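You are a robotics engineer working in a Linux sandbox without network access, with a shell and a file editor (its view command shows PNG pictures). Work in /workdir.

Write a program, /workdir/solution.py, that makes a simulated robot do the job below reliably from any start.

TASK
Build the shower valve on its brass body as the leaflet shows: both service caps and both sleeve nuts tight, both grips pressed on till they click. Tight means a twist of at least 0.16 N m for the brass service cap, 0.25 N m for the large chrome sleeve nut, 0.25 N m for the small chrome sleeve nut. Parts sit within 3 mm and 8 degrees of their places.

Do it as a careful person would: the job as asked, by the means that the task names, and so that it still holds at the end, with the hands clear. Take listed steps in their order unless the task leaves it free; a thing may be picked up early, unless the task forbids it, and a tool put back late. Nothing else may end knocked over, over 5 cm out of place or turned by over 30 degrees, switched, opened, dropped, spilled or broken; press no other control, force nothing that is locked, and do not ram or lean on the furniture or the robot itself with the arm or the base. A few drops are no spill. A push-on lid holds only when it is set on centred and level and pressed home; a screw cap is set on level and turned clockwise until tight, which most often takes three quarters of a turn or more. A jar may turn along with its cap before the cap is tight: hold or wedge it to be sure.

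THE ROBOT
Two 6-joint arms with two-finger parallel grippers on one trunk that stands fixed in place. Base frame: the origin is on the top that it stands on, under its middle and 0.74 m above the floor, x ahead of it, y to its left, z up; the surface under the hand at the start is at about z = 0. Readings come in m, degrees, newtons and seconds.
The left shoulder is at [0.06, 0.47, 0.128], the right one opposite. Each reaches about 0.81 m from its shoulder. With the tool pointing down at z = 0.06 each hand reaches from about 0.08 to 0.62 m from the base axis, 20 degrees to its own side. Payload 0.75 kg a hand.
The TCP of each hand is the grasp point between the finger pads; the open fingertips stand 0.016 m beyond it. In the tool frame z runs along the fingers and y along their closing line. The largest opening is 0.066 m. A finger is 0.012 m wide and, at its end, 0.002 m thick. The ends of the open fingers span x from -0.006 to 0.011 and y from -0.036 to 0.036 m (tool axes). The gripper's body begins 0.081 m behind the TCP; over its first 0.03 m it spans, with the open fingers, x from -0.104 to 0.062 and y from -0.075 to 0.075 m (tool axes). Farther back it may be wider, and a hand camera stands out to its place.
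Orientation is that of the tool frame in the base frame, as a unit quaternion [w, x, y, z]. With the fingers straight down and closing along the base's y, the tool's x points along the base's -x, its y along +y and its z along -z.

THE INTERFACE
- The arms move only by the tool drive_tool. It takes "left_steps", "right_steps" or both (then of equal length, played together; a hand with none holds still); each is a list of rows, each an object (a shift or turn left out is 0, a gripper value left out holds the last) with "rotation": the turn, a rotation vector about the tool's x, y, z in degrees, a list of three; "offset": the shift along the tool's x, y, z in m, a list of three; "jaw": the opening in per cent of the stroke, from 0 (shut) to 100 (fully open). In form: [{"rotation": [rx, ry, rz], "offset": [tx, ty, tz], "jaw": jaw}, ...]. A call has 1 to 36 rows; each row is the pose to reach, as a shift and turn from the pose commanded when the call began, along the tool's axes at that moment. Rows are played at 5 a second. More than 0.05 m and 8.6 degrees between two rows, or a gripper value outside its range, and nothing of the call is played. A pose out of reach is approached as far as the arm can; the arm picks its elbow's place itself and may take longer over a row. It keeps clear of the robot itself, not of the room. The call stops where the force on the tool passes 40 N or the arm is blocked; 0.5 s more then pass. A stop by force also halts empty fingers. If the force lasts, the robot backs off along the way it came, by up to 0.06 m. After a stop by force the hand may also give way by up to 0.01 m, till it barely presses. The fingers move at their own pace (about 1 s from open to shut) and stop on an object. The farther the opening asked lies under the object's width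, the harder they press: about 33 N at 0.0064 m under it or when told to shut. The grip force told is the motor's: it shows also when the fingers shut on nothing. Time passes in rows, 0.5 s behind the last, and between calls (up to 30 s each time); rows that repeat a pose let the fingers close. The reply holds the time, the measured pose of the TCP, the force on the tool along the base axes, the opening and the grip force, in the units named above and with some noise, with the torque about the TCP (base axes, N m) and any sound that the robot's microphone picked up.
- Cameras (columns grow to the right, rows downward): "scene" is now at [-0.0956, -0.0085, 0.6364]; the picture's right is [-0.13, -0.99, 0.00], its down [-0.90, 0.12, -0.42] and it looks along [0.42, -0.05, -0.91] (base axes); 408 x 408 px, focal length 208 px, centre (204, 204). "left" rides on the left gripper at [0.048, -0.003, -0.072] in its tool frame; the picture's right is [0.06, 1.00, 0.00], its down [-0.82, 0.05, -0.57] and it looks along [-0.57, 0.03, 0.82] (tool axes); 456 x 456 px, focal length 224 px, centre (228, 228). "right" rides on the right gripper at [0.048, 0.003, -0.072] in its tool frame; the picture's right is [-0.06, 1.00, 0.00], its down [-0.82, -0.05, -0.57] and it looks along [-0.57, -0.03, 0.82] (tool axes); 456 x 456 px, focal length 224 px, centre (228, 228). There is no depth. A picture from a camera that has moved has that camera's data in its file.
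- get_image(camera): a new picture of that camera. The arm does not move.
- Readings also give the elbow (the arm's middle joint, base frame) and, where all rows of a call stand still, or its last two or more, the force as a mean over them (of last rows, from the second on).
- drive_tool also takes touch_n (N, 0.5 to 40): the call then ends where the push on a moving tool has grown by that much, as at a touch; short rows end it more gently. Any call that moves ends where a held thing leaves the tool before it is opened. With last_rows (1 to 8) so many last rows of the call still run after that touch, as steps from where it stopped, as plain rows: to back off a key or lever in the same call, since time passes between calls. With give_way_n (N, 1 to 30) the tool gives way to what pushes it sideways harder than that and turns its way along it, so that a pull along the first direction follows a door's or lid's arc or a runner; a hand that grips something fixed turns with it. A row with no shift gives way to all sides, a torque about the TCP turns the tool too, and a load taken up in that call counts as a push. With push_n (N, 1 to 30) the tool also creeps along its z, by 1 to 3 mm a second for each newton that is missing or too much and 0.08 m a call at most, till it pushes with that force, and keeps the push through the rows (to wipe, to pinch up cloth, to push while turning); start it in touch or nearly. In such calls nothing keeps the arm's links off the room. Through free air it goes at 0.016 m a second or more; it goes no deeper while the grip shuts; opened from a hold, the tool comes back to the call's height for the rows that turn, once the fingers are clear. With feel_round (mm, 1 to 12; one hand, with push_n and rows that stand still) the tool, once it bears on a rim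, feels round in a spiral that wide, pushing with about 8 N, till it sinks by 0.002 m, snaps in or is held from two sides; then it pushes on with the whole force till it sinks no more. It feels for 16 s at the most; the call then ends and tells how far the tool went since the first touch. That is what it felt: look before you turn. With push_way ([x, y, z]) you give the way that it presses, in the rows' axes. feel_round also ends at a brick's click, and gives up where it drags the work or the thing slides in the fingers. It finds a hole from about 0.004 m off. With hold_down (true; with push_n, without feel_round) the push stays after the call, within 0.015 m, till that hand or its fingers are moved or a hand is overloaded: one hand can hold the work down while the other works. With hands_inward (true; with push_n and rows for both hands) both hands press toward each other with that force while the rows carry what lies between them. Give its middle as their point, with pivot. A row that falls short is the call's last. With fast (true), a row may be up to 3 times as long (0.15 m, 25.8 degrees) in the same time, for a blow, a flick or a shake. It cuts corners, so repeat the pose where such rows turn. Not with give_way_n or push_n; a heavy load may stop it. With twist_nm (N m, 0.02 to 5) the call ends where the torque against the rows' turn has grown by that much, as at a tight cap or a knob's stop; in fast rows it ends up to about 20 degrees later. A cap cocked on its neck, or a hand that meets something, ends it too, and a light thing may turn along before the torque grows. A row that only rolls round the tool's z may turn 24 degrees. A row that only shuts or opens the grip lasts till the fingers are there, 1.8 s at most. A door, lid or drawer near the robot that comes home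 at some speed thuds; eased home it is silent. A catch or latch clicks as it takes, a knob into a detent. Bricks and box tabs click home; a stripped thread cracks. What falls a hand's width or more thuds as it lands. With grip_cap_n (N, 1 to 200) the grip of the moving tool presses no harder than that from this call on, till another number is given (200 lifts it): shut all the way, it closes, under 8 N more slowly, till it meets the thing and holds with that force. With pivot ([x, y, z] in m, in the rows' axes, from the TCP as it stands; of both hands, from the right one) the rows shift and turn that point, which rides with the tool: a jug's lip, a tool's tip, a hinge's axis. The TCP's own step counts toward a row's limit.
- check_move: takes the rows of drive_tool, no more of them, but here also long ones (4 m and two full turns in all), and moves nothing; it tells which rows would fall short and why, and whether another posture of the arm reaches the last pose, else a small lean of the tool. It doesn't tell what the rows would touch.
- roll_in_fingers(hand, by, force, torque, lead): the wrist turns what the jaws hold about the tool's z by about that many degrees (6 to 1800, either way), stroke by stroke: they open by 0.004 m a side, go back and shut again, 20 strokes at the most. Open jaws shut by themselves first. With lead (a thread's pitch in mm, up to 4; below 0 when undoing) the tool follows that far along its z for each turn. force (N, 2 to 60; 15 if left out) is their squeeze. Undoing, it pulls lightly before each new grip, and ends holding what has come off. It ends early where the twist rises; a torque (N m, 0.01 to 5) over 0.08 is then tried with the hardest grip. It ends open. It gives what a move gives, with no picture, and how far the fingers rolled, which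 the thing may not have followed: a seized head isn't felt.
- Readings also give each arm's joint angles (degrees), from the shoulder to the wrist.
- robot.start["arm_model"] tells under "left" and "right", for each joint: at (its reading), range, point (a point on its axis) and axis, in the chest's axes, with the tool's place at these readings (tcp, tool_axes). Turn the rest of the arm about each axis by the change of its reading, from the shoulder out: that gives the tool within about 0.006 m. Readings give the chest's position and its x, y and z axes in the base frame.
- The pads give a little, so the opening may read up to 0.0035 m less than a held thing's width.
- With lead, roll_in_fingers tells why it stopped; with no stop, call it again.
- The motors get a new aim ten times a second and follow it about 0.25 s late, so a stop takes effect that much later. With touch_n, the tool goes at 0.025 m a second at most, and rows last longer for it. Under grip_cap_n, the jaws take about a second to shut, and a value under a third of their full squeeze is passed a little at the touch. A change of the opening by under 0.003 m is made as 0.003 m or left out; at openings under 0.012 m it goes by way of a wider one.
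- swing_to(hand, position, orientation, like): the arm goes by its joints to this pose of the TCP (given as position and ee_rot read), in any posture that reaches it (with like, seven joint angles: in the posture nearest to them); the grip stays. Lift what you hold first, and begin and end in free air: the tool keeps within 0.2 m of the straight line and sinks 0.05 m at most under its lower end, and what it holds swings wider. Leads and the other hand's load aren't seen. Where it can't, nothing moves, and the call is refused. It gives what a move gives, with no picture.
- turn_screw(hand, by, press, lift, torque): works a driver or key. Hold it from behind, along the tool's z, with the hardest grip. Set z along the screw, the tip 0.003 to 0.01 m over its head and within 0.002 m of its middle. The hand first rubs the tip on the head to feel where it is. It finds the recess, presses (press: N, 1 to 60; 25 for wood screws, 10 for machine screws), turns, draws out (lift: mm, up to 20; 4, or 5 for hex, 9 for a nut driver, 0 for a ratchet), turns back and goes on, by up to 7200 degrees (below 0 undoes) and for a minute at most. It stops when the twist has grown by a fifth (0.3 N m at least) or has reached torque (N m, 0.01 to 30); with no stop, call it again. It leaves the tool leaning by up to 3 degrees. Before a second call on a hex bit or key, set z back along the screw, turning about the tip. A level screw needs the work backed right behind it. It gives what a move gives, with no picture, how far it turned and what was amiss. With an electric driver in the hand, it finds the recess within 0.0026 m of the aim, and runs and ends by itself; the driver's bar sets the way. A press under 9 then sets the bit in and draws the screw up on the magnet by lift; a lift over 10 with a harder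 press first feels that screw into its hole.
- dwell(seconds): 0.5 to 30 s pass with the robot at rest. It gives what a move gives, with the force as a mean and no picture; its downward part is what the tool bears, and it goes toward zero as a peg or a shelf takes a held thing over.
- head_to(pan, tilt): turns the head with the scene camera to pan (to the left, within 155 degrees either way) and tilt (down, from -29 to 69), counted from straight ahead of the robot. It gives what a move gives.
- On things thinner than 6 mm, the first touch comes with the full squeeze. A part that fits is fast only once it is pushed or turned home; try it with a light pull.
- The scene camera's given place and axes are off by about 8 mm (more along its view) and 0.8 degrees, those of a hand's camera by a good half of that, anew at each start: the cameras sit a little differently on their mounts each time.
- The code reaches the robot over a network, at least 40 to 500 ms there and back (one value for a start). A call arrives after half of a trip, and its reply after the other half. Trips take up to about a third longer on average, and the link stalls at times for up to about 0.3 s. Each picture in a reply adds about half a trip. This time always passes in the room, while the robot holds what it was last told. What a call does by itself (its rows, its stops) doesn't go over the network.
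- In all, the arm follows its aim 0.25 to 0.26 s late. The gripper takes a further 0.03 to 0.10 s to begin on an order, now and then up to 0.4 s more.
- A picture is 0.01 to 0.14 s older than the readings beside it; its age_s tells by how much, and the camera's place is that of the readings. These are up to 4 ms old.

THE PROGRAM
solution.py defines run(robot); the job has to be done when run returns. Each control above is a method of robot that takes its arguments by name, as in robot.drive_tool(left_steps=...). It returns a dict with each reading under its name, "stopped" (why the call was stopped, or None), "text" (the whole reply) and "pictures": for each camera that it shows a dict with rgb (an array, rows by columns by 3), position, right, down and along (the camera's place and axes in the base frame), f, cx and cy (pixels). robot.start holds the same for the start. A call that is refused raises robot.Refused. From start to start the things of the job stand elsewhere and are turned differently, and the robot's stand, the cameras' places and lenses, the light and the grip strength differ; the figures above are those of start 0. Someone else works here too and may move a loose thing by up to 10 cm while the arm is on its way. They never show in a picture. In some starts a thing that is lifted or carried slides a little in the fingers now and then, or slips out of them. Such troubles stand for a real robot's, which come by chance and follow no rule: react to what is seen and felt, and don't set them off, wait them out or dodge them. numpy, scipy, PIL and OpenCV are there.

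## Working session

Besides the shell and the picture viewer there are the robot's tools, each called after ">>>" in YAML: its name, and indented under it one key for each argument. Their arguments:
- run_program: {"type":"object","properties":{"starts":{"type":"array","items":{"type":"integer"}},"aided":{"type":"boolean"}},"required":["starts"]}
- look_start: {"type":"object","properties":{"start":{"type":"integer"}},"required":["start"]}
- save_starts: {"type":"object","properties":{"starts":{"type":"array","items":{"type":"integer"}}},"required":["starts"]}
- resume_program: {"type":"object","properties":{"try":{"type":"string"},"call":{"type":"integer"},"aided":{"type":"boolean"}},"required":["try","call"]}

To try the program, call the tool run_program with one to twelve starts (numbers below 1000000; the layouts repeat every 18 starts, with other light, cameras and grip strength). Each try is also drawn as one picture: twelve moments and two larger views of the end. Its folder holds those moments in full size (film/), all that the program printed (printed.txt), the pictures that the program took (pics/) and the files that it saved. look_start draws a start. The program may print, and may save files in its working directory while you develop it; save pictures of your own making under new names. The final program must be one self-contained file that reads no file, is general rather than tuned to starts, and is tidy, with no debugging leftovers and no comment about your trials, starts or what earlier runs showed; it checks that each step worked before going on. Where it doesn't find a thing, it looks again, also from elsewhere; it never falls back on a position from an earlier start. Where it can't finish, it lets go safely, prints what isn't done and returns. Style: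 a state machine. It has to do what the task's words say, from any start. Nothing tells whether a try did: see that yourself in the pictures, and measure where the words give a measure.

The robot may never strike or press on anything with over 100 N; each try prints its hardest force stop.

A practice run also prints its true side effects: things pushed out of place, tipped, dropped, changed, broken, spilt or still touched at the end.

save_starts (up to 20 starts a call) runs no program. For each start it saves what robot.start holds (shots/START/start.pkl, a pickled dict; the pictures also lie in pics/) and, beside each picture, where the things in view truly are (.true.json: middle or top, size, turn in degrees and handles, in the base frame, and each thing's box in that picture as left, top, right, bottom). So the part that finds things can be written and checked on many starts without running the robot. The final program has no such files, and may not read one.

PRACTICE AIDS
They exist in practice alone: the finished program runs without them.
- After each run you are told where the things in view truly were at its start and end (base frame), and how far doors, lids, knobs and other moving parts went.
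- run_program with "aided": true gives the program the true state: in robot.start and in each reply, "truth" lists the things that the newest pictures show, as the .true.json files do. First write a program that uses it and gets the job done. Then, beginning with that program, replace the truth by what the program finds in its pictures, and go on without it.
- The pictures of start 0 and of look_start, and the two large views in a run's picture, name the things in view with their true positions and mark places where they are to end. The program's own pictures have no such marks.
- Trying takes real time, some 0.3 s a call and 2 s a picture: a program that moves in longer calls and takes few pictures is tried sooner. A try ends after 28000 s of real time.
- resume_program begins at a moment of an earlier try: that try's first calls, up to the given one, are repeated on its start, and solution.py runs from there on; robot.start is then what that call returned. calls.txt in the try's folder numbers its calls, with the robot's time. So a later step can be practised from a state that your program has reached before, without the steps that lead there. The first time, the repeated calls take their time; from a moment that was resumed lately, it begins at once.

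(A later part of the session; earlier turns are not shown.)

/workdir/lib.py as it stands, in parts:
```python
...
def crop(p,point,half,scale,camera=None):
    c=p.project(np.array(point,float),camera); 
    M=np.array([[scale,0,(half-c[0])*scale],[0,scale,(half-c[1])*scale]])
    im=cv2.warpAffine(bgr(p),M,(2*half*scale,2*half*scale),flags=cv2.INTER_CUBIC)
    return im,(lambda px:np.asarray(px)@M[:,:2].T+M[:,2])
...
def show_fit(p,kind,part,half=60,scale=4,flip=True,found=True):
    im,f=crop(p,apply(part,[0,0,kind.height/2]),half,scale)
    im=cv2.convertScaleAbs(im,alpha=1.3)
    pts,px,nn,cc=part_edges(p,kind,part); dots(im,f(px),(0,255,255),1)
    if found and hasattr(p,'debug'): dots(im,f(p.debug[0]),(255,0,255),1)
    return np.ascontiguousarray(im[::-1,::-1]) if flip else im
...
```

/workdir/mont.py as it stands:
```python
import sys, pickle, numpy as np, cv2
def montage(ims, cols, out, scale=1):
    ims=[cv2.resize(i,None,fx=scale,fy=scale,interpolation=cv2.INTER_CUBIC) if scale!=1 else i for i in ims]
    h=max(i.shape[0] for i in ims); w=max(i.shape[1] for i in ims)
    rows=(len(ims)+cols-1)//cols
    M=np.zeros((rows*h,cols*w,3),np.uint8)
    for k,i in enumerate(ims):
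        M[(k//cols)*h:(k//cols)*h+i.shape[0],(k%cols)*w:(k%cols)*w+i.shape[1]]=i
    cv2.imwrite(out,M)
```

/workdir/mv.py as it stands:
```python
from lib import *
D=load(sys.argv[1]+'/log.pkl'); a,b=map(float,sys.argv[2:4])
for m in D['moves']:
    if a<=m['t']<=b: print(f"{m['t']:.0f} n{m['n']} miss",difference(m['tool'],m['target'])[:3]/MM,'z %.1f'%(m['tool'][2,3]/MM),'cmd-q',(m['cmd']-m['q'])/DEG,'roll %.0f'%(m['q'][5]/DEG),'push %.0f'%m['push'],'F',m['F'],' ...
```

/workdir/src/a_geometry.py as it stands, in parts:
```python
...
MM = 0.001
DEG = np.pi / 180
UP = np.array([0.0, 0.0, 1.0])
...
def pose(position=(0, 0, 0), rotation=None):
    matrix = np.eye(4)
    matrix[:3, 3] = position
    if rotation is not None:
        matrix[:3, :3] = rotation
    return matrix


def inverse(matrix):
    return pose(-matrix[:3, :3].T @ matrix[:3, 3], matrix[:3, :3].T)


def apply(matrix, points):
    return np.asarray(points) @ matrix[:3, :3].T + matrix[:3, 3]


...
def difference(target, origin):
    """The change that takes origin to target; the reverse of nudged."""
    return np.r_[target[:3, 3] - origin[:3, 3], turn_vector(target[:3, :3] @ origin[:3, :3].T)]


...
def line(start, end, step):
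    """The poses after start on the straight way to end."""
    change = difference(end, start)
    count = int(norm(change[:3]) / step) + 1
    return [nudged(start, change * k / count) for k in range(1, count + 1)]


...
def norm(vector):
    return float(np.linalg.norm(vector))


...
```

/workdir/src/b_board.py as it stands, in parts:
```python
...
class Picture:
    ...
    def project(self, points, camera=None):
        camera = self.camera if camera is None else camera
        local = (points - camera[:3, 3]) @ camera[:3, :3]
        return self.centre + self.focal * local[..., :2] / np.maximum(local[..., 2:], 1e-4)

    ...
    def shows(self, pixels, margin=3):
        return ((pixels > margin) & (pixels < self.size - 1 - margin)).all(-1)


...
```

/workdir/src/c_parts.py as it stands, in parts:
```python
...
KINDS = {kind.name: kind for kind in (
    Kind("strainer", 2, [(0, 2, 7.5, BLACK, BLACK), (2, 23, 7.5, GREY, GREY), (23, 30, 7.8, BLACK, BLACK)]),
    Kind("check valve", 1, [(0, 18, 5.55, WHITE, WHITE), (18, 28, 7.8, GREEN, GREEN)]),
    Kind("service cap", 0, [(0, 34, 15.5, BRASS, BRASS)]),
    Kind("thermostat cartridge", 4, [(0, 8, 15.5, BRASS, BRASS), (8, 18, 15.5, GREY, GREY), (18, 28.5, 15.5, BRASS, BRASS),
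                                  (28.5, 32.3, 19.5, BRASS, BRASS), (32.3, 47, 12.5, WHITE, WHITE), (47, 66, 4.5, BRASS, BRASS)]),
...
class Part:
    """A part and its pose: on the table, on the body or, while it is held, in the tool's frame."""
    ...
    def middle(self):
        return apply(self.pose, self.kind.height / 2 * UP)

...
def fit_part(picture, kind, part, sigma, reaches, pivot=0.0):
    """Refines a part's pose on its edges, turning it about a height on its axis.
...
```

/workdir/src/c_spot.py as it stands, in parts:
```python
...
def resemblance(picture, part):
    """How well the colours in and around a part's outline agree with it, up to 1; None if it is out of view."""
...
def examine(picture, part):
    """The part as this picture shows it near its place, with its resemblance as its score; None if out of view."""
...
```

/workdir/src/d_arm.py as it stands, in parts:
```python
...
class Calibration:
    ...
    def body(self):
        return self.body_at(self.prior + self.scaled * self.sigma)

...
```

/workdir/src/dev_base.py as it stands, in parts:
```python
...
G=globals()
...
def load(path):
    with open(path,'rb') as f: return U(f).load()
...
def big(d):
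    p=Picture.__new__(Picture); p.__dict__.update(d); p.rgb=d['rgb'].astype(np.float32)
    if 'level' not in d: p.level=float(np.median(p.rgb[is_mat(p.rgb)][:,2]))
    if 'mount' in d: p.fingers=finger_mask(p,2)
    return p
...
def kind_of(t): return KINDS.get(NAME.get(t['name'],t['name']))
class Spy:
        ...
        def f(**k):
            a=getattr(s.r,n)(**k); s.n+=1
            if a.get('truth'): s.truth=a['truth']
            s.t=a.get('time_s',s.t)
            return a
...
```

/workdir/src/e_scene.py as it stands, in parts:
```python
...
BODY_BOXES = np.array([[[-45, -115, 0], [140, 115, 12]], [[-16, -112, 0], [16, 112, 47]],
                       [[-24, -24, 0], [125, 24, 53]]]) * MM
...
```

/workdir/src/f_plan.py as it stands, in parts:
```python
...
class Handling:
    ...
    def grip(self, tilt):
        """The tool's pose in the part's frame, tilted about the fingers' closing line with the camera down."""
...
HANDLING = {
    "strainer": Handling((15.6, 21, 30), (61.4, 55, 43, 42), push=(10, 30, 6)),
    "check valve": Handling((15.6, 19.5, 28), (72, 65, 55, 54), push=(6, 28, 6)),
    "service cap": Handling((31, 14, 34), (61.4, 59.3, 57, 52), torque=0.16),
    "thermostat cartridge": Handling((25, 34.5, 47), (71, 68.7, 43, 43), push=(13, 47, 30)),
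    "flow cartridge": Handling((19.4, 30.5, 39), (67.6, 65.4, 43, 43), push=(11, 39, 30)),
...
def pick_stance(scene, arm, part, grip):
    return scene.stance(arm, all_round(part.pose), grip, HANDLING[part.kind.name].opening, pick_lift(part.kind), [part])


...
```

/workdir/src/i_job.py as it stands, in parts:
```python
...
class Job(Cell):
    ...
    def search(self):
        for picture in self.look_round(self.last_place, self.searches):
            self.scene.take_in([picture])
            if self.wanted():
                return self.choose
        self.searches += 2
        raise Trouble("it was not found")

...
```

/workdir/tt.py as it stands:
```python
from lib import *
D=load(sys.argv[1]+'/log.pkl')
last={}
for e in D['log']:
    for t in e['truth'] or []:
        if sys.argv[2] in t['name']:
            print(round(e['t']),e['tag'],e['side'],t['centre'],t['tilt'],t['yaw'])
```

```bash
cd /workdir
cat > st.py <<'E'
import sys,re,glob,numpy as np
for d in sys.argv[1:]:
    L=open(d+'/events.txt').read().split('\n'); out=[]; first=None; kind=''
    for l in L:
        m=re.search(r'#\d+ (\w+) (.*) (left|right)',l)
        if m: state,kind=m[1],m[2]
        m=re.search(r'tilt (\d+) foot .*inhand \[(.*)\]',l)
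        if m:
            v=np.array(m[2].split(),float)
            if state=='grasp': first=v
            elif first is not None and (np.abs(v-first).max()>1.9 or int(m[1])>2): out.append(f'{kind}:{(v-first).round(1)} t{m[1]}')
    print(d[-7:],'; '.join(out))
E
python3 st.py runs/024* runs/025*; python3 tt.py runs/025_start2 "small chrome" | tail -22 | head -8;  python3 tt.py runs/025_start14 "flow cart" | awk '$1>660' | head -8; python3 mv.py runs/025_start2 912 926;  python3 mv.py runs/025_start14 676 688
```

```text
_start0 flow cartridge:[-0.7 -0.4 -2. ] t0
_start3 large nut:[-1.3 -2.  -0.1] t0
_start6 strainer:[0.6 0.  2.9] t0
_start1 service cap:[-2.1  0.8 -0.1] t0; flow cartridge:[ 0.3 -0.7 -2.2] t0; small nut:[-3.6  0.1  1.1] t1; stop ring:[-4.   0.   0.7] t1
start10 
start11 check valve:[-2.3 -0.7  2.5] t0; flow cartridge:[ 0.9 -0.8 -2.1] t1; flow grip:[-3.4  1.7  0.2] t0
start12 strainer:[ 2.  -2.  -0.8] t1
start13 strainer:[-0.6  0.8  0.1] t3; service cap:[-0.6 -1.   2. ] t0
start14 stop ring:[-0.3  0.   3. ] t0
start17 
_start2 check valve:[-0.7 -0.7 -0.4] t3; service cap:[ 0.5 -0.6  2.9] t0; flow cartridge:[-0.7  1.  -2.7] t0; stop ring:[-1.1 -1.2  4.3] t0; temperature grip:[1.2 1.3 3.1] t1
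_start4 strainer:[0.1 0.  2.3] t1; flow cartridge:[ 1.  -0.6 -2.8] t0
_start5 
_start7 flow cartridge:[ 0.7 -0.2 -3.3] t0; small nut:[-3.6 -0.2  2.4] t1
_start8 
1068 search right [0.3, -0.238, 0.022] 90 74.0
1072 search right [0.3, -0.238, 0.022] 90 74.0
1075 search right [0.3, -0.238, 0.022] 90 74.0
1079 search right [0.3, -0.238, 0.022] 90 74.0
1082 search right [0.3, -0.238, 0.022] 90 74.0
1086 search right [0.3, -0.238, 0.022] 90 74.0
1090 search right [0.3, -0.238, 0.022] 90 74.0
1098 approach left [0.3, -0.238, 0.022] 90 74.0
665 inspect right [0.13, -0.069, 0.029] 0 140.0
670 approach right [0.13, -0.069, 0.029] 0 140.0
678 grasp right [0.13, -0.069, 0.029] 0 140.0
680 grasp right [0.131, -0.07, 0.029] 0 140.0
688 search right [0.148, -0.095, 0.016] 83 116.0
693 search right [0.148, -0.095, 0.016] 83 116.0
700 search right [0.148, -0.095, 0.016] 83 116.0
709 search right [0.148, -0.095, 0.016] 83 116.0
912 n4 miss [ 0.17 -0.26  0.59] z 38.8 cmd-q [-0.09  0.55  0.13 -0.86 -0.09  0.16] roll 9 push 0 F [1.9, 1.6, 4.5] Tz -0.05 op 58.9 
913 n4 miss [ 0.09 -0.55 -0.62] z 30.5 cmd-q [ 0.02  0.32  0.28 -1.04 -0.36  0.78] roll 8 push 0 F [-0.1, -0.6, 4.2] Tz 0.01 op 58.9 
915 n4 miss [-0.16 -0.13 -0.09] z 24.0 cmd-q [-0.04  0.34  0.3  -0.98 -0.46  0.67] roll 9 push 0 F [0.6, -0.5, 5.3] Tz -0.09 op 58.9 
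919 n6 miss [-1.11 -0.01 -3.33] z 48.3 cmd-q [-0.19 -0.95 -0.64 -0.13  0.26 -0.34] roll 9 push 0 F [0.6, 0.3, -7.4] Tz 0.03 op 43.2 
923 n19 miss [ 22.59 -63.02   1.67] z 142.3 cmd-q [ 0. -0.  0. -0.  0.  0.] roll -0 push 0 F [-2.8, -2.8, -2.4] Tz 0.03 op 0.0 STOP
677 n5 miss [0.47 0.38 0.77] z 59.3 cmd-q [ 0.02  0.82 -0.02  0.32  0.39 -0.21] roll -7 push 0 F [0.4, 1.3, 3.2] Tz -0.01 op 35.0 
678 n5 miss [ 0.51 -0.26  0.36] z 49.0 cmd-q [ 0.08  0.72  0.2   0.41 -0.12 -0.35] roll -7 push 0 F [-0.6, 0.9, 3.1] Tz 0.0 op 35.0 
682 n8 miss [ 0.45 -1.57 -1.56] z 86.1 cmd-q [-0.   -0.45 -0.72  0.09  0.3  -0.08] roll -7 push 0 F [0.6, 0.4, -6.0] Tz -0.01 op 18.3 
685 n17 miss [-92.22 -82.8   23.42] z 155.4 cmd-q [ 0. -0. -0.  0.  0.  0.] roll -4 push 0 F [-0.8, -0.2, -0.8] Tz 0.02 op 0.0 STOP
```

```bash
cd /workdir; cat > cv.py <<'E'
# crops around a named thing (truth) : RUN name t0 t1 [half scale cols]
from lib import *
ims=[]
for spec in sys.argv[1].split(';'):
    run,name,a,b=spec.split(','); D=load(f'runs/{run}/log.pkl')
    for e in D['log']:
        if float(a)<=e['t']<=float(b):
            for t in e['truth'] or []:
                if name in t['name']:
                    p=big(e['pic']); c=np.array(t['centre']); px=p.project(c); d=norm(c-p.camera[:3,3])
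                    if p.shows(px,10) and d<0.45 and (c-p.camera[:3,3])@p.camera[:3,2]>0.03:
                        h=int(sys.argv[2]); im,f=crop(p,c,h,int(sys.argv[3])); im=np.ascontiguousarray(cv2.convertScaleAbs(im,alpha=1.2)[::-1,::-1]); cv2.putText(im,f"{e['t']:.0f} {e['side'][0]} {d:.2f}",(3,12),0,0.4,(0,255,255)); ims.append(im)
montage(ims[:int(sys.argv[5]) if len(sys.argv)>5 else 24],int(sys.argv[4]),'v/cv.png')
E
python3 cv.py "025_start2,small chrome,923,1000;025_start14,flow cart,686,730" 40 3 6 18
```

```text
(no output)
```

View /workdir/v/cv.png

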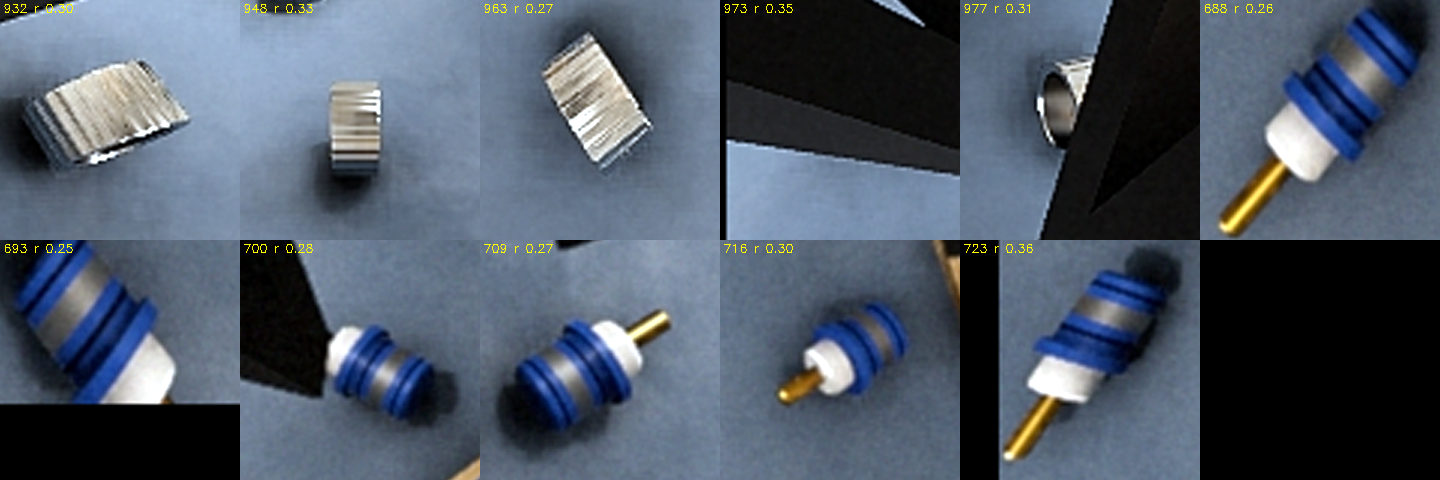

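```bash
cd /workdir; cat > t17.py <<'E'
from lib import *
import re
ims=[]
for d in sorted(glob.glob('runs/02[45]_*')):
    D=load(d+'/log.pkl'); ev=open(d+'/events.txt').read().split('\n')
    for l in ev:
        m=re.match(r'(\d+)s #(\d+) !! (it is not between|the fingers are|it is not where)',l)
        if m:
            e=[e for e in D['log'] if e['n']<=int(m[2])][-1]; p=big(e['pic']); k=KINDS[e['kind']]
            part=Part(k,e['part']); seen=examine(p,part)
            c=[t for t in e['truth'] if kind_of(t) is k]; t=min(c,key=lambda t:norm(np.array(t['centre'])-part.middle)) if c else None
            off=np.round((e['body'][:2,3]-[0.005,0])/0.05)*0.05+[0.005,0]-e['body'][:2,3]
            miss=(np.array(t['centre'][:2])-off-part.middle[:2])/MM if t else None
            print(d[5:],m[1],e['kind'],m[3][-12:],'miss',miss,'score',seen and round(seen.score,2), 'first',resemblance(p,part))
            if miss is None or norm(miss)<10:
                im=show_fit(p,k,part.pose,90,2,found=False); cv2.putText(im,f"{d[5:]} {m[1]}",(3,12),0,0.4,(0,255,255)); ims.append(im)
montage(ims[:15],5,'v/cv.png')
E
python3 t17.py
```

```text
024_start3 1022 stop ring  not between miss [-1.06  1.54] score 0.65 first 0.646184522625924
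024_start6 233 check valve  not between miss [ 0.98 -0.08] score 0.86 first 0.8598003586823515
024_start6 282 check valve is not where miss [42.8  63.95] score 0.08 first 0.07999999534104729
025_start1 372 service cap is not where miss [  0.58 -79.3 ] score 0.08 first 0.07999999534104729
025_start1 522 service cap is not where miss [ 0.84 -0.37] score 0.87 first 0.8543585708646536
025_start10 596 service cap is not where miss [ 1.77 -0.96] score 0.77 first 0.7733691836315802
025_start10 610 service cap  not between miss [ 2.58 -0.99] score 0.83 first 0.8336329847427647
025_start10 800 thermostat cartridge  not between miss [-1.4  -1.35] score 0.88 first 0.8813422877099688
025_start11 391 service cap is not where miss [-0.32 -0.15] score 0.79 first 0.7841378748641393
025_start11 1282 flow grip is not where miss [-0.15 -2.1 ] score 0.36 first 0.34333595122579835
025_start11 1292 flow grip is not where miss [-0.1  -1.59] score 0.36 first 0.3454892199263371
025_start11 1308 flow grip is not where miss [-0.22 -1.13] score 0.36 first 0.34865832322336077
025_start11 1313 flow grip is not where miss [-0.21 -1.12] score 0.36 first 0.35349339384222295
025_start12 390 service cap  not between miss [-0.8   0.09] score 0.91 first 0.9084409044678797
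025_start12 510 service cap is not where miss [-0.29  1.24] score 0.55 first 0.5341503523550879
025_start13 258 check valve  fingers are miss [-0.27  0.11] score 0.77 first 0.7581979230931862
025_start13 372 service cap is not where miss [-0.53  0.42] score 0.74 first 0.7342109043263156
025_start13 385 service cap  not between miss [-0.05 -0.44] score 0.76 first 0.74781105430675
025_start13 399 service cap  not between miss [ 0.09 -0.64] score 0.71 first 0.7523180783713229
025_start13 708 thermostat cartridge is not where miss [0.09 0.4 ] score 0.88 first 0.873424224988196
025_start13 986 small nut  not between miss [ 49.86 -59.53] score 0.08 first 0.07999999534104729
025_start14 328 service cap  not between miss [0.58 0.26] score 0.62 first 0.6160008533249997
025_start2 337 service cap is not where miss [ 5.42 -4.95] score 0.78 first 0.7906337774414439
025_start4 712 large nut  not between miss [ 2.16 -0.47] score 0.9 first 0.8674027490155786
025_start4 725 large nut  not between miss [ 2.14 -0.35] score 0.9 first 0.8580466373901396
025_start4 884 small nut  fingers are miss [3.53 1.24] score 0.9 first 0.8659478635155802
025_start5 313 service cap is not where miss [-0.6   0.64] score 0.78 first 0.7576738286457798
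025_start7 210 strainer is not where miss [-210.48 -299.47] score 0.08 first 0.07999999534104729
025_start8 1180 flow grip is not where miss [ 0.32 -1.68] score 0.36 first 0.367098440092769
025_start8 1193 flow grip is not where miss [ 0.49 -1.58] score 0.38 first 0.3720489642604642
025_start8 1197 flow grip is not where miss [ 0.49 -1.58] score 0.38 first 0.36570449023237944
025_start8 1201 flow grip is not where miss [ 0.49 -1.58] score 0.37 first 0.3744502918558921
```

View /workdir/v/cv.png

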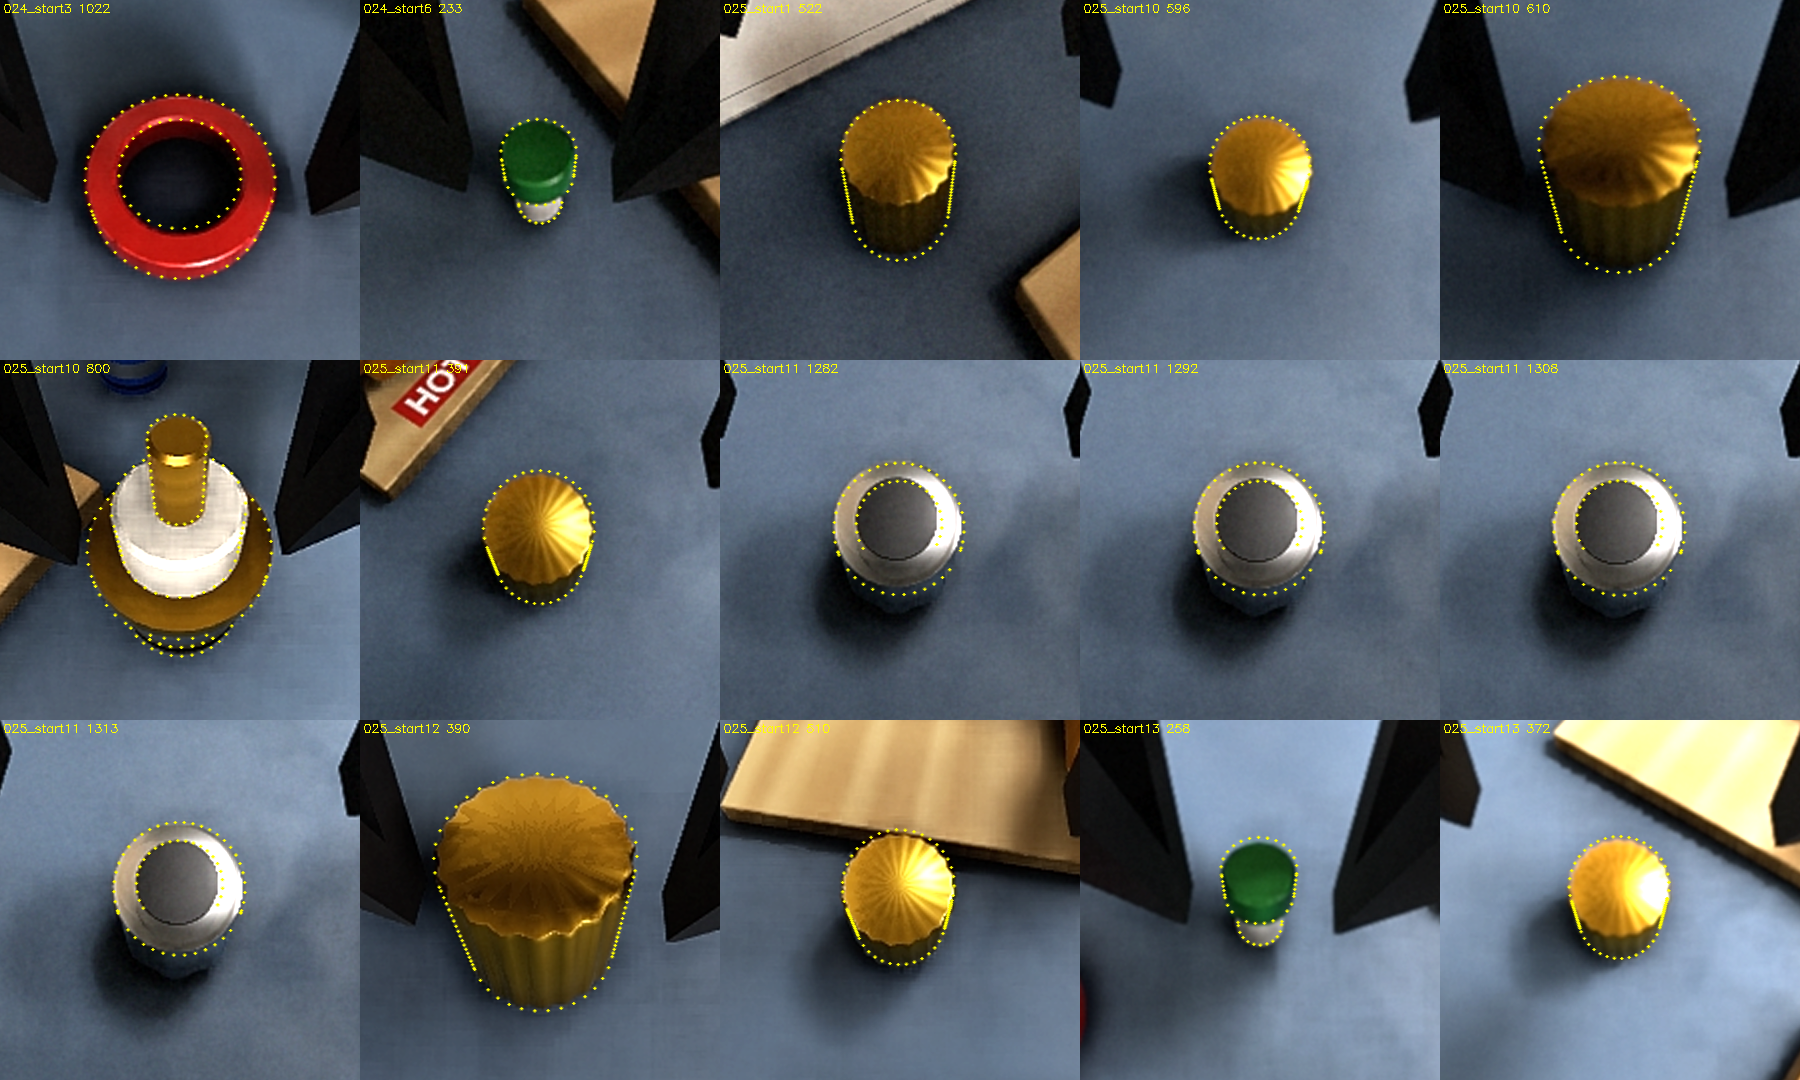

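```bash
cd /workdir; cat > s2.py <<'E'
import sys,re,collections
R=collections.defaultdict(list)
for d in sys.argv[1:]:
    L=open(d+'/events.txt').read().split('\n'); state=''; sp=0; lastz=None
    for l in L:
        m=re.search(r'#\d+ (\w+) (.*) (left|right)',l)
        if m:
            state,kind=m[1],m[2]
            if state=='set_on': sp=0
        m=re.search(r'F(\d+) z([\d.]+) xy\S+ aim(\S+?),(\S+?),',l)
        if m and state=='set_on':
            sp+= abs(float(m[3]))+abs(float(m[4]))>0.3; lastz=float(m[2]); snap='snap' in l
        m=re.search(r'tilt (\d+) foot (\S+)',l)
        if m and state=='inspect': R[kind].append(f"{float(m[2]):.0f}{'t'+m[1] if int(m[1])>1 else ''}/{lastz:.0f}{'s%d'%sp if sp else ''}{'!' if snap else ''}")
for k,v in R.items(): print(k,' '.join(v))
E
python3 s2.py runs/024* runs/025*; cat t16.py
```

```text
strainer 42/42s7 42/42 42/43 42/43 42/42 42/45s9 42/42 42/42 42/42s12 42/42 42/42 42/42 42/42 42/42 42/42s8 42/42 42/42s11 42/42s10 42/42 42/42 42/50s17 42/43s7 42/43s8 42/43s10 42/41 42/43s13 42/42s11 42/43 42/42 42/42
check valve 54/54s18 54/54 54/54 54/54 54/54 54/53 54/54 54/54 54/54 54/54 54/54 54/54 54/54 54/55s10 54/56 54/54 54/54s8 54/52 54/54 54/56 54/52 54/54 54/53 54/54 54/54 54/53 54/54 54/54 54/54
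service cap 57/57s9 57/58s6 57/57 57/56 57/56 57/54s10 57/57s5 57/57 57/56 57/57 57/56 57/57 57/58s8 57/57 57/55s10 57/57s10 57/57 57/56 57/59s16 57/56 57/57 57/56 57/56s12 57/56s6 57/57 57/57 57/57 57/57
thermostat cartridge 43/42 47t2/46 43/41 43/42 43/42 43/40s34 43/42s30 43/42s1 43/41 43/40s24 43/41 43/41s28 43/41 43/41s28
flow cartridge 43/41 43/41 43/42 43/42 43/40 43/42 43/41s1 43/42 43/41 43/40 43/42 43/41 43/43
large nut 63/61 63/62 63/62s7 63/63 63/62s12 63/62 63/62 63/62 63/62s6 63/62 63/62 63/61 63/62 63/60
small nut 59/62 59/58 58/58 59/58 59/62 59/58 59/58 59/58 58/58 59/59s8 59/59 59/58 59/59
stop ring 80/80s18 80/80 80/77s21 80/79 80/80 80/80 80/79s10 80/82 80/78 80/82 80/80 80/79 80/79
temperature grip 90/88! 90/89! 90/89! 90/90! 90/90! 90/90! 90/90! 90/90! 90/90! 90/94! 90/90s6! 90/90! 90/90! 90/90!
flow grip 82/81! 82/81! 82/80! 82/82! 82/82! 82/81! 76/74 82/82! 82/82! 82/81! 82/79s9! 82/82s11!
from lib import *
import copy
ims=[]
for run in sys.argv[1:]:
  D=load(run+'/log.pkl')
  for e in D['log']:
    if e.get('held') is None or e['tag'] not in('grasp','set_on','align'): continue
    p=big(e['pic']); k=KINDS[e['kind']]; h=HANDLING[k.name]; tool=p.camera@inverse(p.mount); p.camera=p.mount
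    H=e['held']; new,share=fit_part(p,k,H,HELD_SIGMA,(8,4,2.5,2),(h.tip+h.shoulder)/2)
    d=difference(new,H); W=pose(np.r_[np.round((e['body'][:2,3]-[0.005,0])/0.05)*0.05+[0.005,0],0])@inverse(e['body'])@tool
    t=min([t for t in e['truth'] if kind_of(t) is k],key=lambda t:norm(np.array(t['centre'])-W[:3,3]))
    m=apply(inverse(W),t['centre'])
    print(f"{e['t']:.0f} {e['tag']:7s}{k.name[:10]:11s} foot",(d[:3]/MM).round(1),'pitch %.1f'%(d[4]/DEG),'share %.2f'%share,'res',*[round(resemblance(p,Part(k,x)) or -1,2) for x in (H,new)],'| truth-prior',((m-Part(k,H).middle)/MM).round(1),'truth-fit',((m-Part(k,new).middle)/MM).round(1),'tilt',t['tilt'],'prior %.1f fit %.1f'%tuple(np.arccos((W@x)[2,2])/DEG for x in (H,new)))
    im=show_fit(p,k,new,70,2); cv2.putText(im,f"{e['t']:.0f}",(5,15),0,0.5,(0,255,255)); ims.append(im)
montage(ims[:36],6,'v/held.png')
```

```bash
cd /workdir; cat > t18.py <<'E'
from lib import *
import collections
R=collections.defaultdict(list); ims=[]
SIG=[2*MM,0.5*MM,4*MM,0.5*DEG,5*DEG,0.5*DEG]
for run in sorted(glob.glob('runs/02[45]_*')):
  D=load(run+'/log.pkl'); A=None
  for e in D['log']:
    if e.get('held') is None or e['tag'] not in('grasp','set_on'): continue
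    p=big(e['pic']); k=KINDS[e['kind']]; h=HANDLING[k.name]; tool=p.camera@inverse(p.mount); p.camera=p.mount
    H=e['held']; piv=(h.tip+h.shoulder)/2
    if e['tag']=='grasp':
        A,sa=fit_part(p,k,H,SIG,(8,4,2.5,2),piv); pa=p; continue
    B,sb=fit_part(p,k,A,SIG,(8,4,2.5,2),piv)
    d=difference(B@pose(piv*UP),A@pose(piv*UP)); up=H[:3,2]; side=np.cross([0,1,0],-up)
    R[k.name].append((run[10:],d[:3]@side/MM,-d[:3]@up/MM,d[4]/DEG,sa,sb))
    if norm(d[:3])>1.5*MM or abs(d[4])>2.5*DEG:
        for q,x in((pa,A),(p,B)):
            im=show_fit(q,k,A,50,2,found=False); cv2.putText(im,f"{run[14:]} {e['t']:.0f}",(5,15),0,0.5,(0,255,255)); ims.append(im)
for k,v in R.items():
    a=np.array([x[1:] for x in v]); print(k,'median',np.median(a,0),'mad',1.5*np.median(np.abs(a-np.median(a,0)),0)[:3],'|',' '.join(f'{x[0][4:]}:({x[1]:.1f},{x[2]:.1f},{x[3]:.0f})' for x in v if np.hypot(x[1],x[2])>1.5 or abs(x[3])>2.5))
montage(ims[:48],8,'v/held.png')
E
python3 t18.py
```

```text
strainer median [-0.47  0.62  0.54  0.9   0.78] mad [0.38 0.51 0.46] | 6:(-0.3,3.4,0) 10:(-1.0,1.7,1) 11:(1.1,-1.6,0) 13:(-0.6,1.4,0) 13:(-1.2,1.4,2) 14:(-1.6,2.1,-2) 17:(-1.3,2.5,2) 2:(-1.9,1.9,-2) 4:(-1.5,3.6,2)
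check valve median [-0.33  0.46  0.81  0.84  0.89] mad [0.2  0.54 0.46] | 13:(-0.4,2.0,1) 2:(-0.9,1.4,2)
service cap median [ 0.38 -0.42  0.11  0.75  0.51] mad [0.5  0.89 1.42] | 0:(-0.2,-2.1,2) 3:(1.2,-1.3,-1) 11:(0.1,-3.1,2) 12:(0.4,-2.6,1) 14:(1.9,-0.3,2) 17:(1.7,-1.4,4) 17:(-0.6,-1.7,1) 2:(-0.6,-3.4,3) 4:(0.5,-4.2,1)
thermostat cartridge median [ 0.23 -0.27  0.1   0.64  0.6 ] mad [0.16 0.36 0.6 ] | 5:(-0.7,1.5,3)
flow cartridge median [-0.26  0.42  0.34  0.76  0.77] mad [0.47 0.69 0.5 ] | 3:(-1.8,1.5,1)
large nut median [-0.2   0.27 -0.56  0.55  0.41] mad [0.34 0.4  0.49] | 
small nut median [ 0.32 -0.16 -0.12  0.7   0.43] mad [0.43 0.46 0.59] | 
stop ring median [-0.32  0.93 -1.37  0.65  0.6 ] mad [0.5  0.99 1.62] | 3:(-0.7,1.4,-1) 13:(-0.9,1.3,-3) 14:(-0.3,3.9,-3) 2:(-1.0,4.5,-2) 4:(-0.4,1.6,-2)
temperature grip median [ 0.18 -0.11  0.23  0.76  0.71] mad [0.2  0.22 0.23] | 2:(0.2,2.7,-0)
flow grip median [-0.46  0.23 -0.13  0.8   0.74] mad [0.62 0.24 1.49] | 17:(-1.4,0.8,1) 4:(-1.6,0.8,-1)
```

View /workdir/v/held.png

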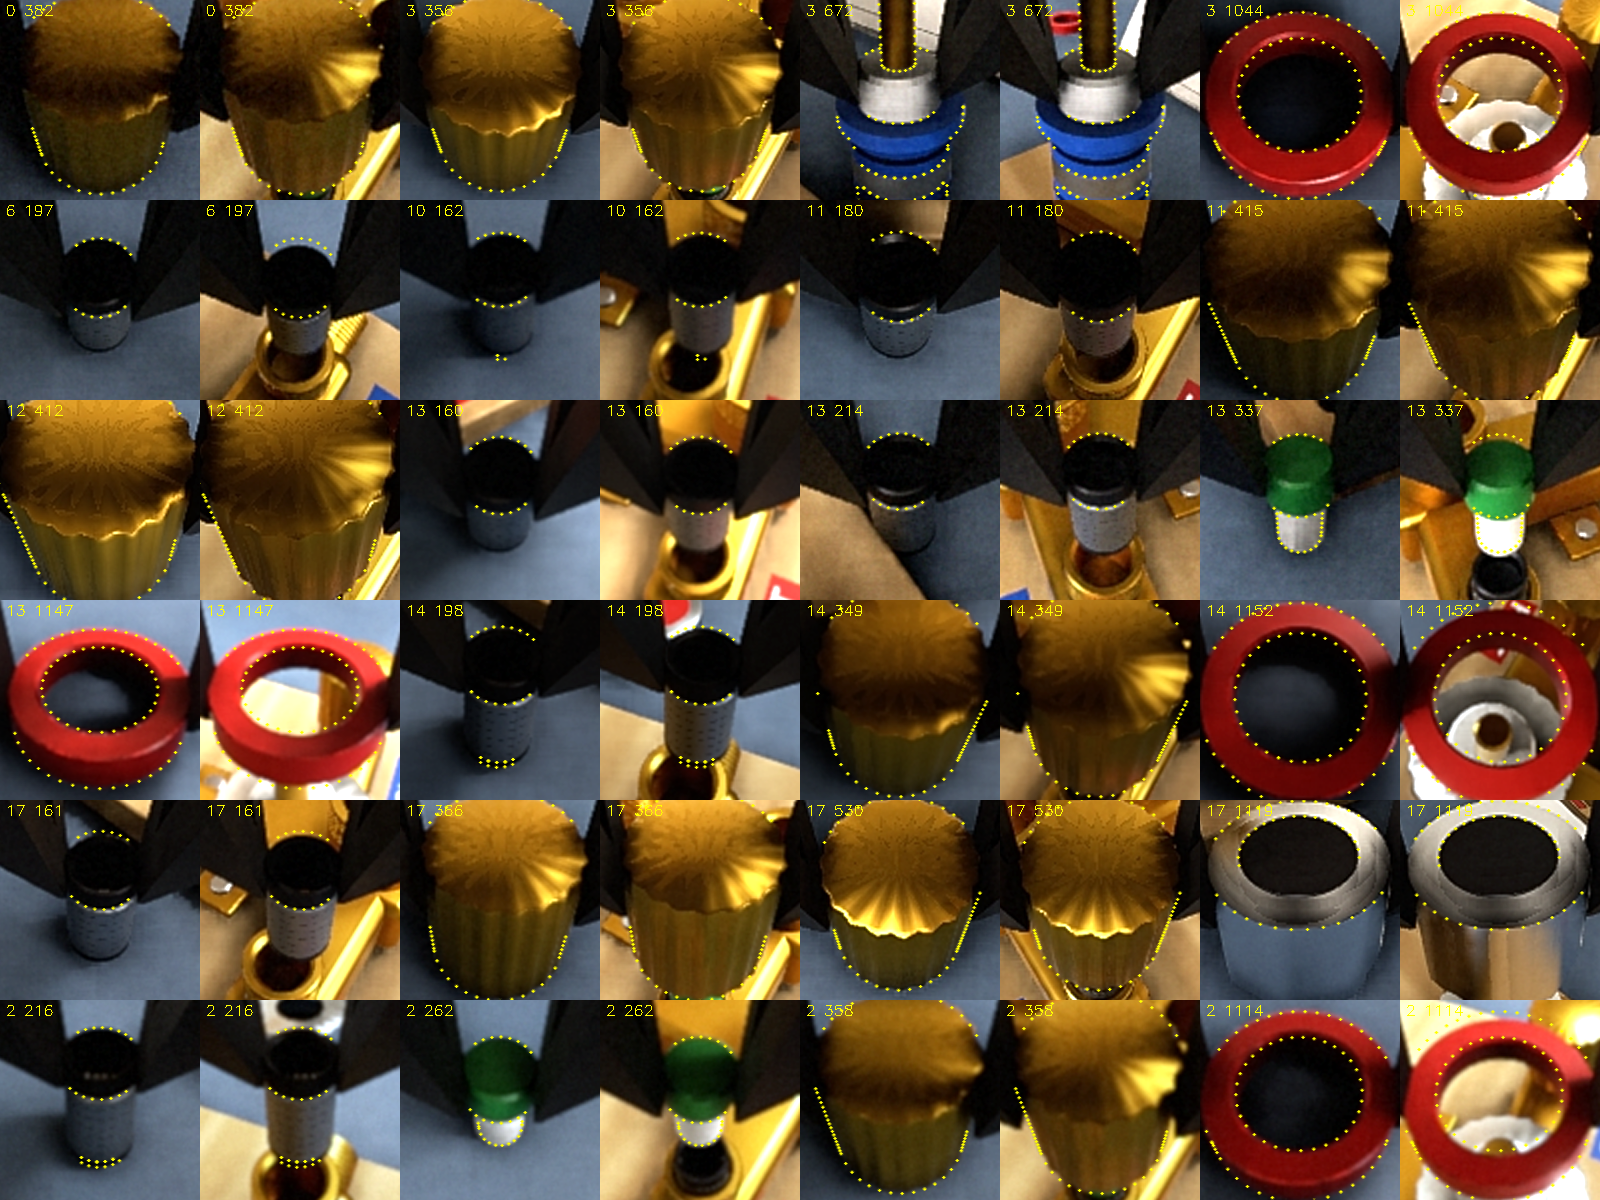

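```bash
cd /workdir; grep -n 'stop ring' runs/025_start7/events.txt | head; python3 cv.py "025_start7,ring,0,1200" 40 3 7 14; cat > t19.py <<'E'
from lib import *
import re
n=re.findall(r'#(\d+) choose stop ring',open('runs/025_start7/events.txt').read())
G['ROBOT']=None
for k in n[:3]:
    job=load(f'runs/025_start7/snap/{k}.pkl'); sc=job.scene
    print(k,[(p.kind.name,p.pose[:2,3]*1000,round(p.belief,2),round(p.score,2)) for p in sc.candidates if 'ring' in p.kind.name], sc.body[:2,3]*1000, sc.leaflet[:2,3]*1000)
part=[p for p in sc.loose if 'ring' in p.kind.name][0]; h=HANDLING['stop ring']
for op in (16,10):
  h.opening=h.width+op*MM
  for tilt in (16,24,32,40,48,-24,-32,-40):
    print(op,tilt,[round(pick_stance(sc,a,part,h.grip(tilt*DEG))[0],1) for a in sc.arms])
E
python3 t19.py
```

```text
316:1080s #547 choose stop ring left
317:1080s #547 search stop ring left
333:1140s #576 recover stop ring left
334:1140s #576 choose stop ring left
335:1140s #576 search stop ring left
345:1178s #595 choose stop ring left
347:1178s #595 recover stop ring left
348:1181s #596 choose stop ring left
350:1181s #596 recover stop ring left
351:1183s #597 choose stop ring left
547 [('stop ring', array([468.11,   2.13]), 0.29, 0.33)] [302.91  48.14] [549.18  48.06]
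576 [('stop ring', array([468.24,   1.91]), 0.37, 0.41)] [302.93  48.14] [549.18  48.06]
595 [('stop ring', array([468.28,   1.98]), 0.41, 0.45)] [302.89  48.1 ] [549.18  48.06]
16 16 [np.float64(inf), np.float64(inf)]
16 24 [np.float64(inf), np.float64(inf)]
16 32 [np.float64(inf), np.float64(inf)]
16 40 [np.float64(inf), np.float64(inf)]
16 48 [np.float64(inf), np.float64(inf)]
16 -24 [np.float64(inf), np.float64(inf)]
16 -32 [np.float64(inf), np.float64(inf)]
16 -40 [np.float64(inf), np.float64(inf)]
10 16 [np.float64(inf), np.float64(inf)]
10 24 [np.float64(inf), np.float64(inf)]
10 32 [np.float64(inf), np.float64(inf)]
10 40 [np.float64(inf), np.float64(inf)]
10 48 [np.float64(inf), np.float64(inf)]
10 -24 [np.float64(inf), np.float64(inf)]
10 -32 [np.float64(inf), np.float64(inf)]
10 -40 [np.float64(inf), np.float64(inf)]
```

View /workdir/v/cv.png

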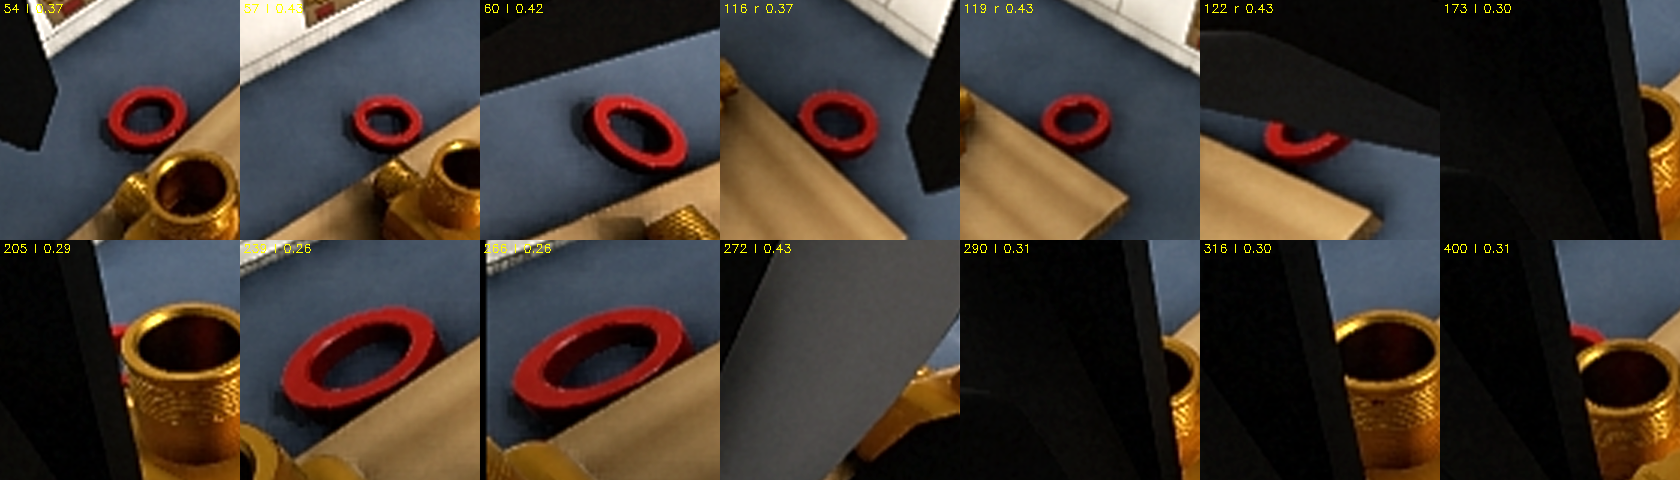

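```bash
cd /workdir
cat > t20.py <<'E'
from lib import *
D=load('runs/025_start17/log.pkl'); ims=[]
def box(im,f,p,b,body):
    c=np.array([[b[i,0],b[j,1],b[k,2]] for i in(0,1) for j in(0,1) for k in(0,1)]); q=f(p.project(apply(body,c)))
    for a in range(8):
        for d in(1,2,4):
            if not a&d: cv2.line(im,tuple(q[a].round().astype(int)),tuple(q[a|d].round().astype(int)),(255,255,0),1,cv2.LINE_AA)
L=[e for e in D['log'] if e['tag'] in('inspect',) ]
for e in [L[0],L[7]]:
    p=big(e['pic']); im,f=crop(p,apply(e['body'],[0.03,0,0.03]),150,3); im=cv2.convertScaleAbs(im,alpha=1.3)
    for b in BODY_BOXES: box(im,f,p,b,e['body'])
    ims.append(np.ascontiguousarray(im[::-1,::-1]))
montage(ims,2,'v/cv.png')
E
python3 t20.py; ls runs/025_start17/pics | head -8
```

```text
000_left.json
000_left.png
000_right.json
000_right.png
000_scene.json
000_scene.png
005_scene.json
005_scene.png
```

View /workdir/v/cv.png

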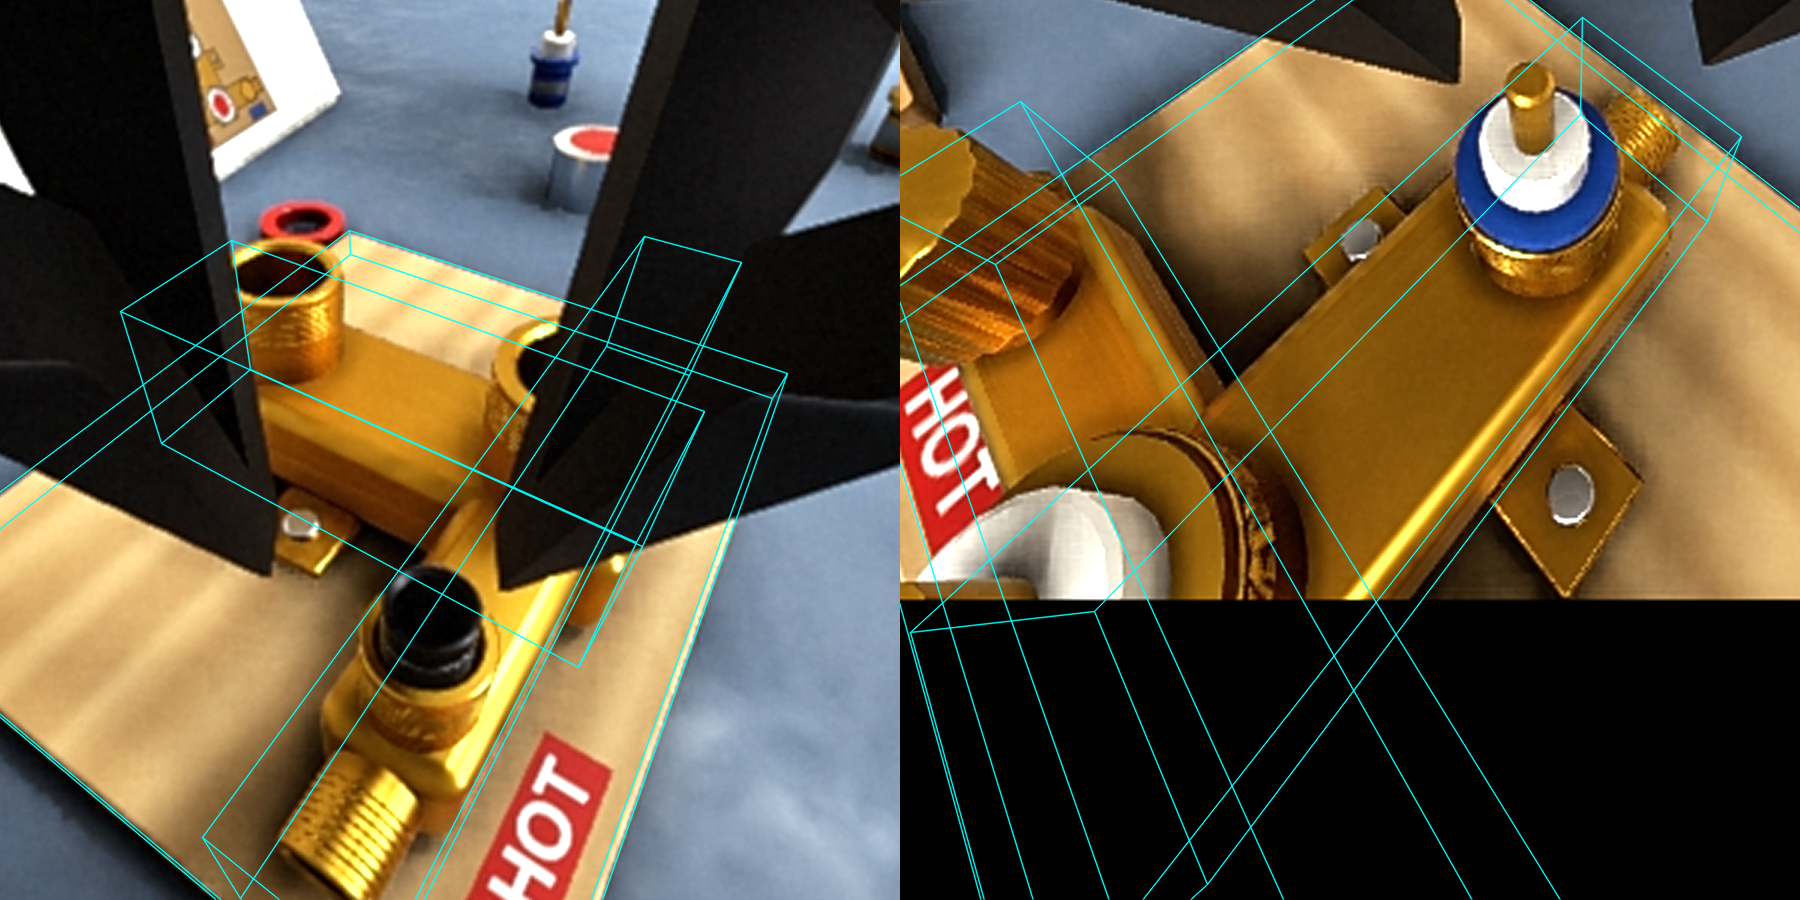

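```bash
cd /workdir; cat > t20.py <<'E'
from lib import *
D=load('runs/025_start17/log.pkl'); ims=[]
NEW=np.array([[[-17.5,-88,0],[17.5,88,46]],[[-10.5,-112,0],[10.5,112,39.5]],[[-21,-17.5,0],[105,17.5,46]],[[0,-10.5,0],[125,10.5,39.5]],[[35,-37,0],[55,37,17]]])*MM
def box(im,f,p,b,body):
    c=np.array([[b[i,0],b[j,1],max(b[k,2],0.012)] for i in(0,1) for j in(0,1) for k in(0,1)]); q=f(p.project(apply(body,c)))
    for a in range(8):
        for d in(1,2,4):
            if not a&d: cv2.line(im,tuple(q[a].round().astype(int)),tuple(q[a|d].round().astype(int)),(255,255,0),1,cv2.LINE_AA)
L=[e for e in D['log'] if e['tag'] in('inspect','set_on') ]
S=[e for e in D['log'] if e['tag'] in('survey',) ]
for e,h,s in [(L[1],150,3),(L[15],150,3)]:
    p=big(e['pic']); im,f=crop(p,apply(e['body'],[0.03,0,0.03]),h,s); im=cv2.convertScaleAbs(im,alpha=1.3)
    for b in NEW: box(im,f,p,b,e['body'])
    ims.append(np.ascontiguousarray(im[::-1,::-1]))
montage(ims,2,'v/cv.png')
E
python3 t20.py
```

```text
(no output)
```

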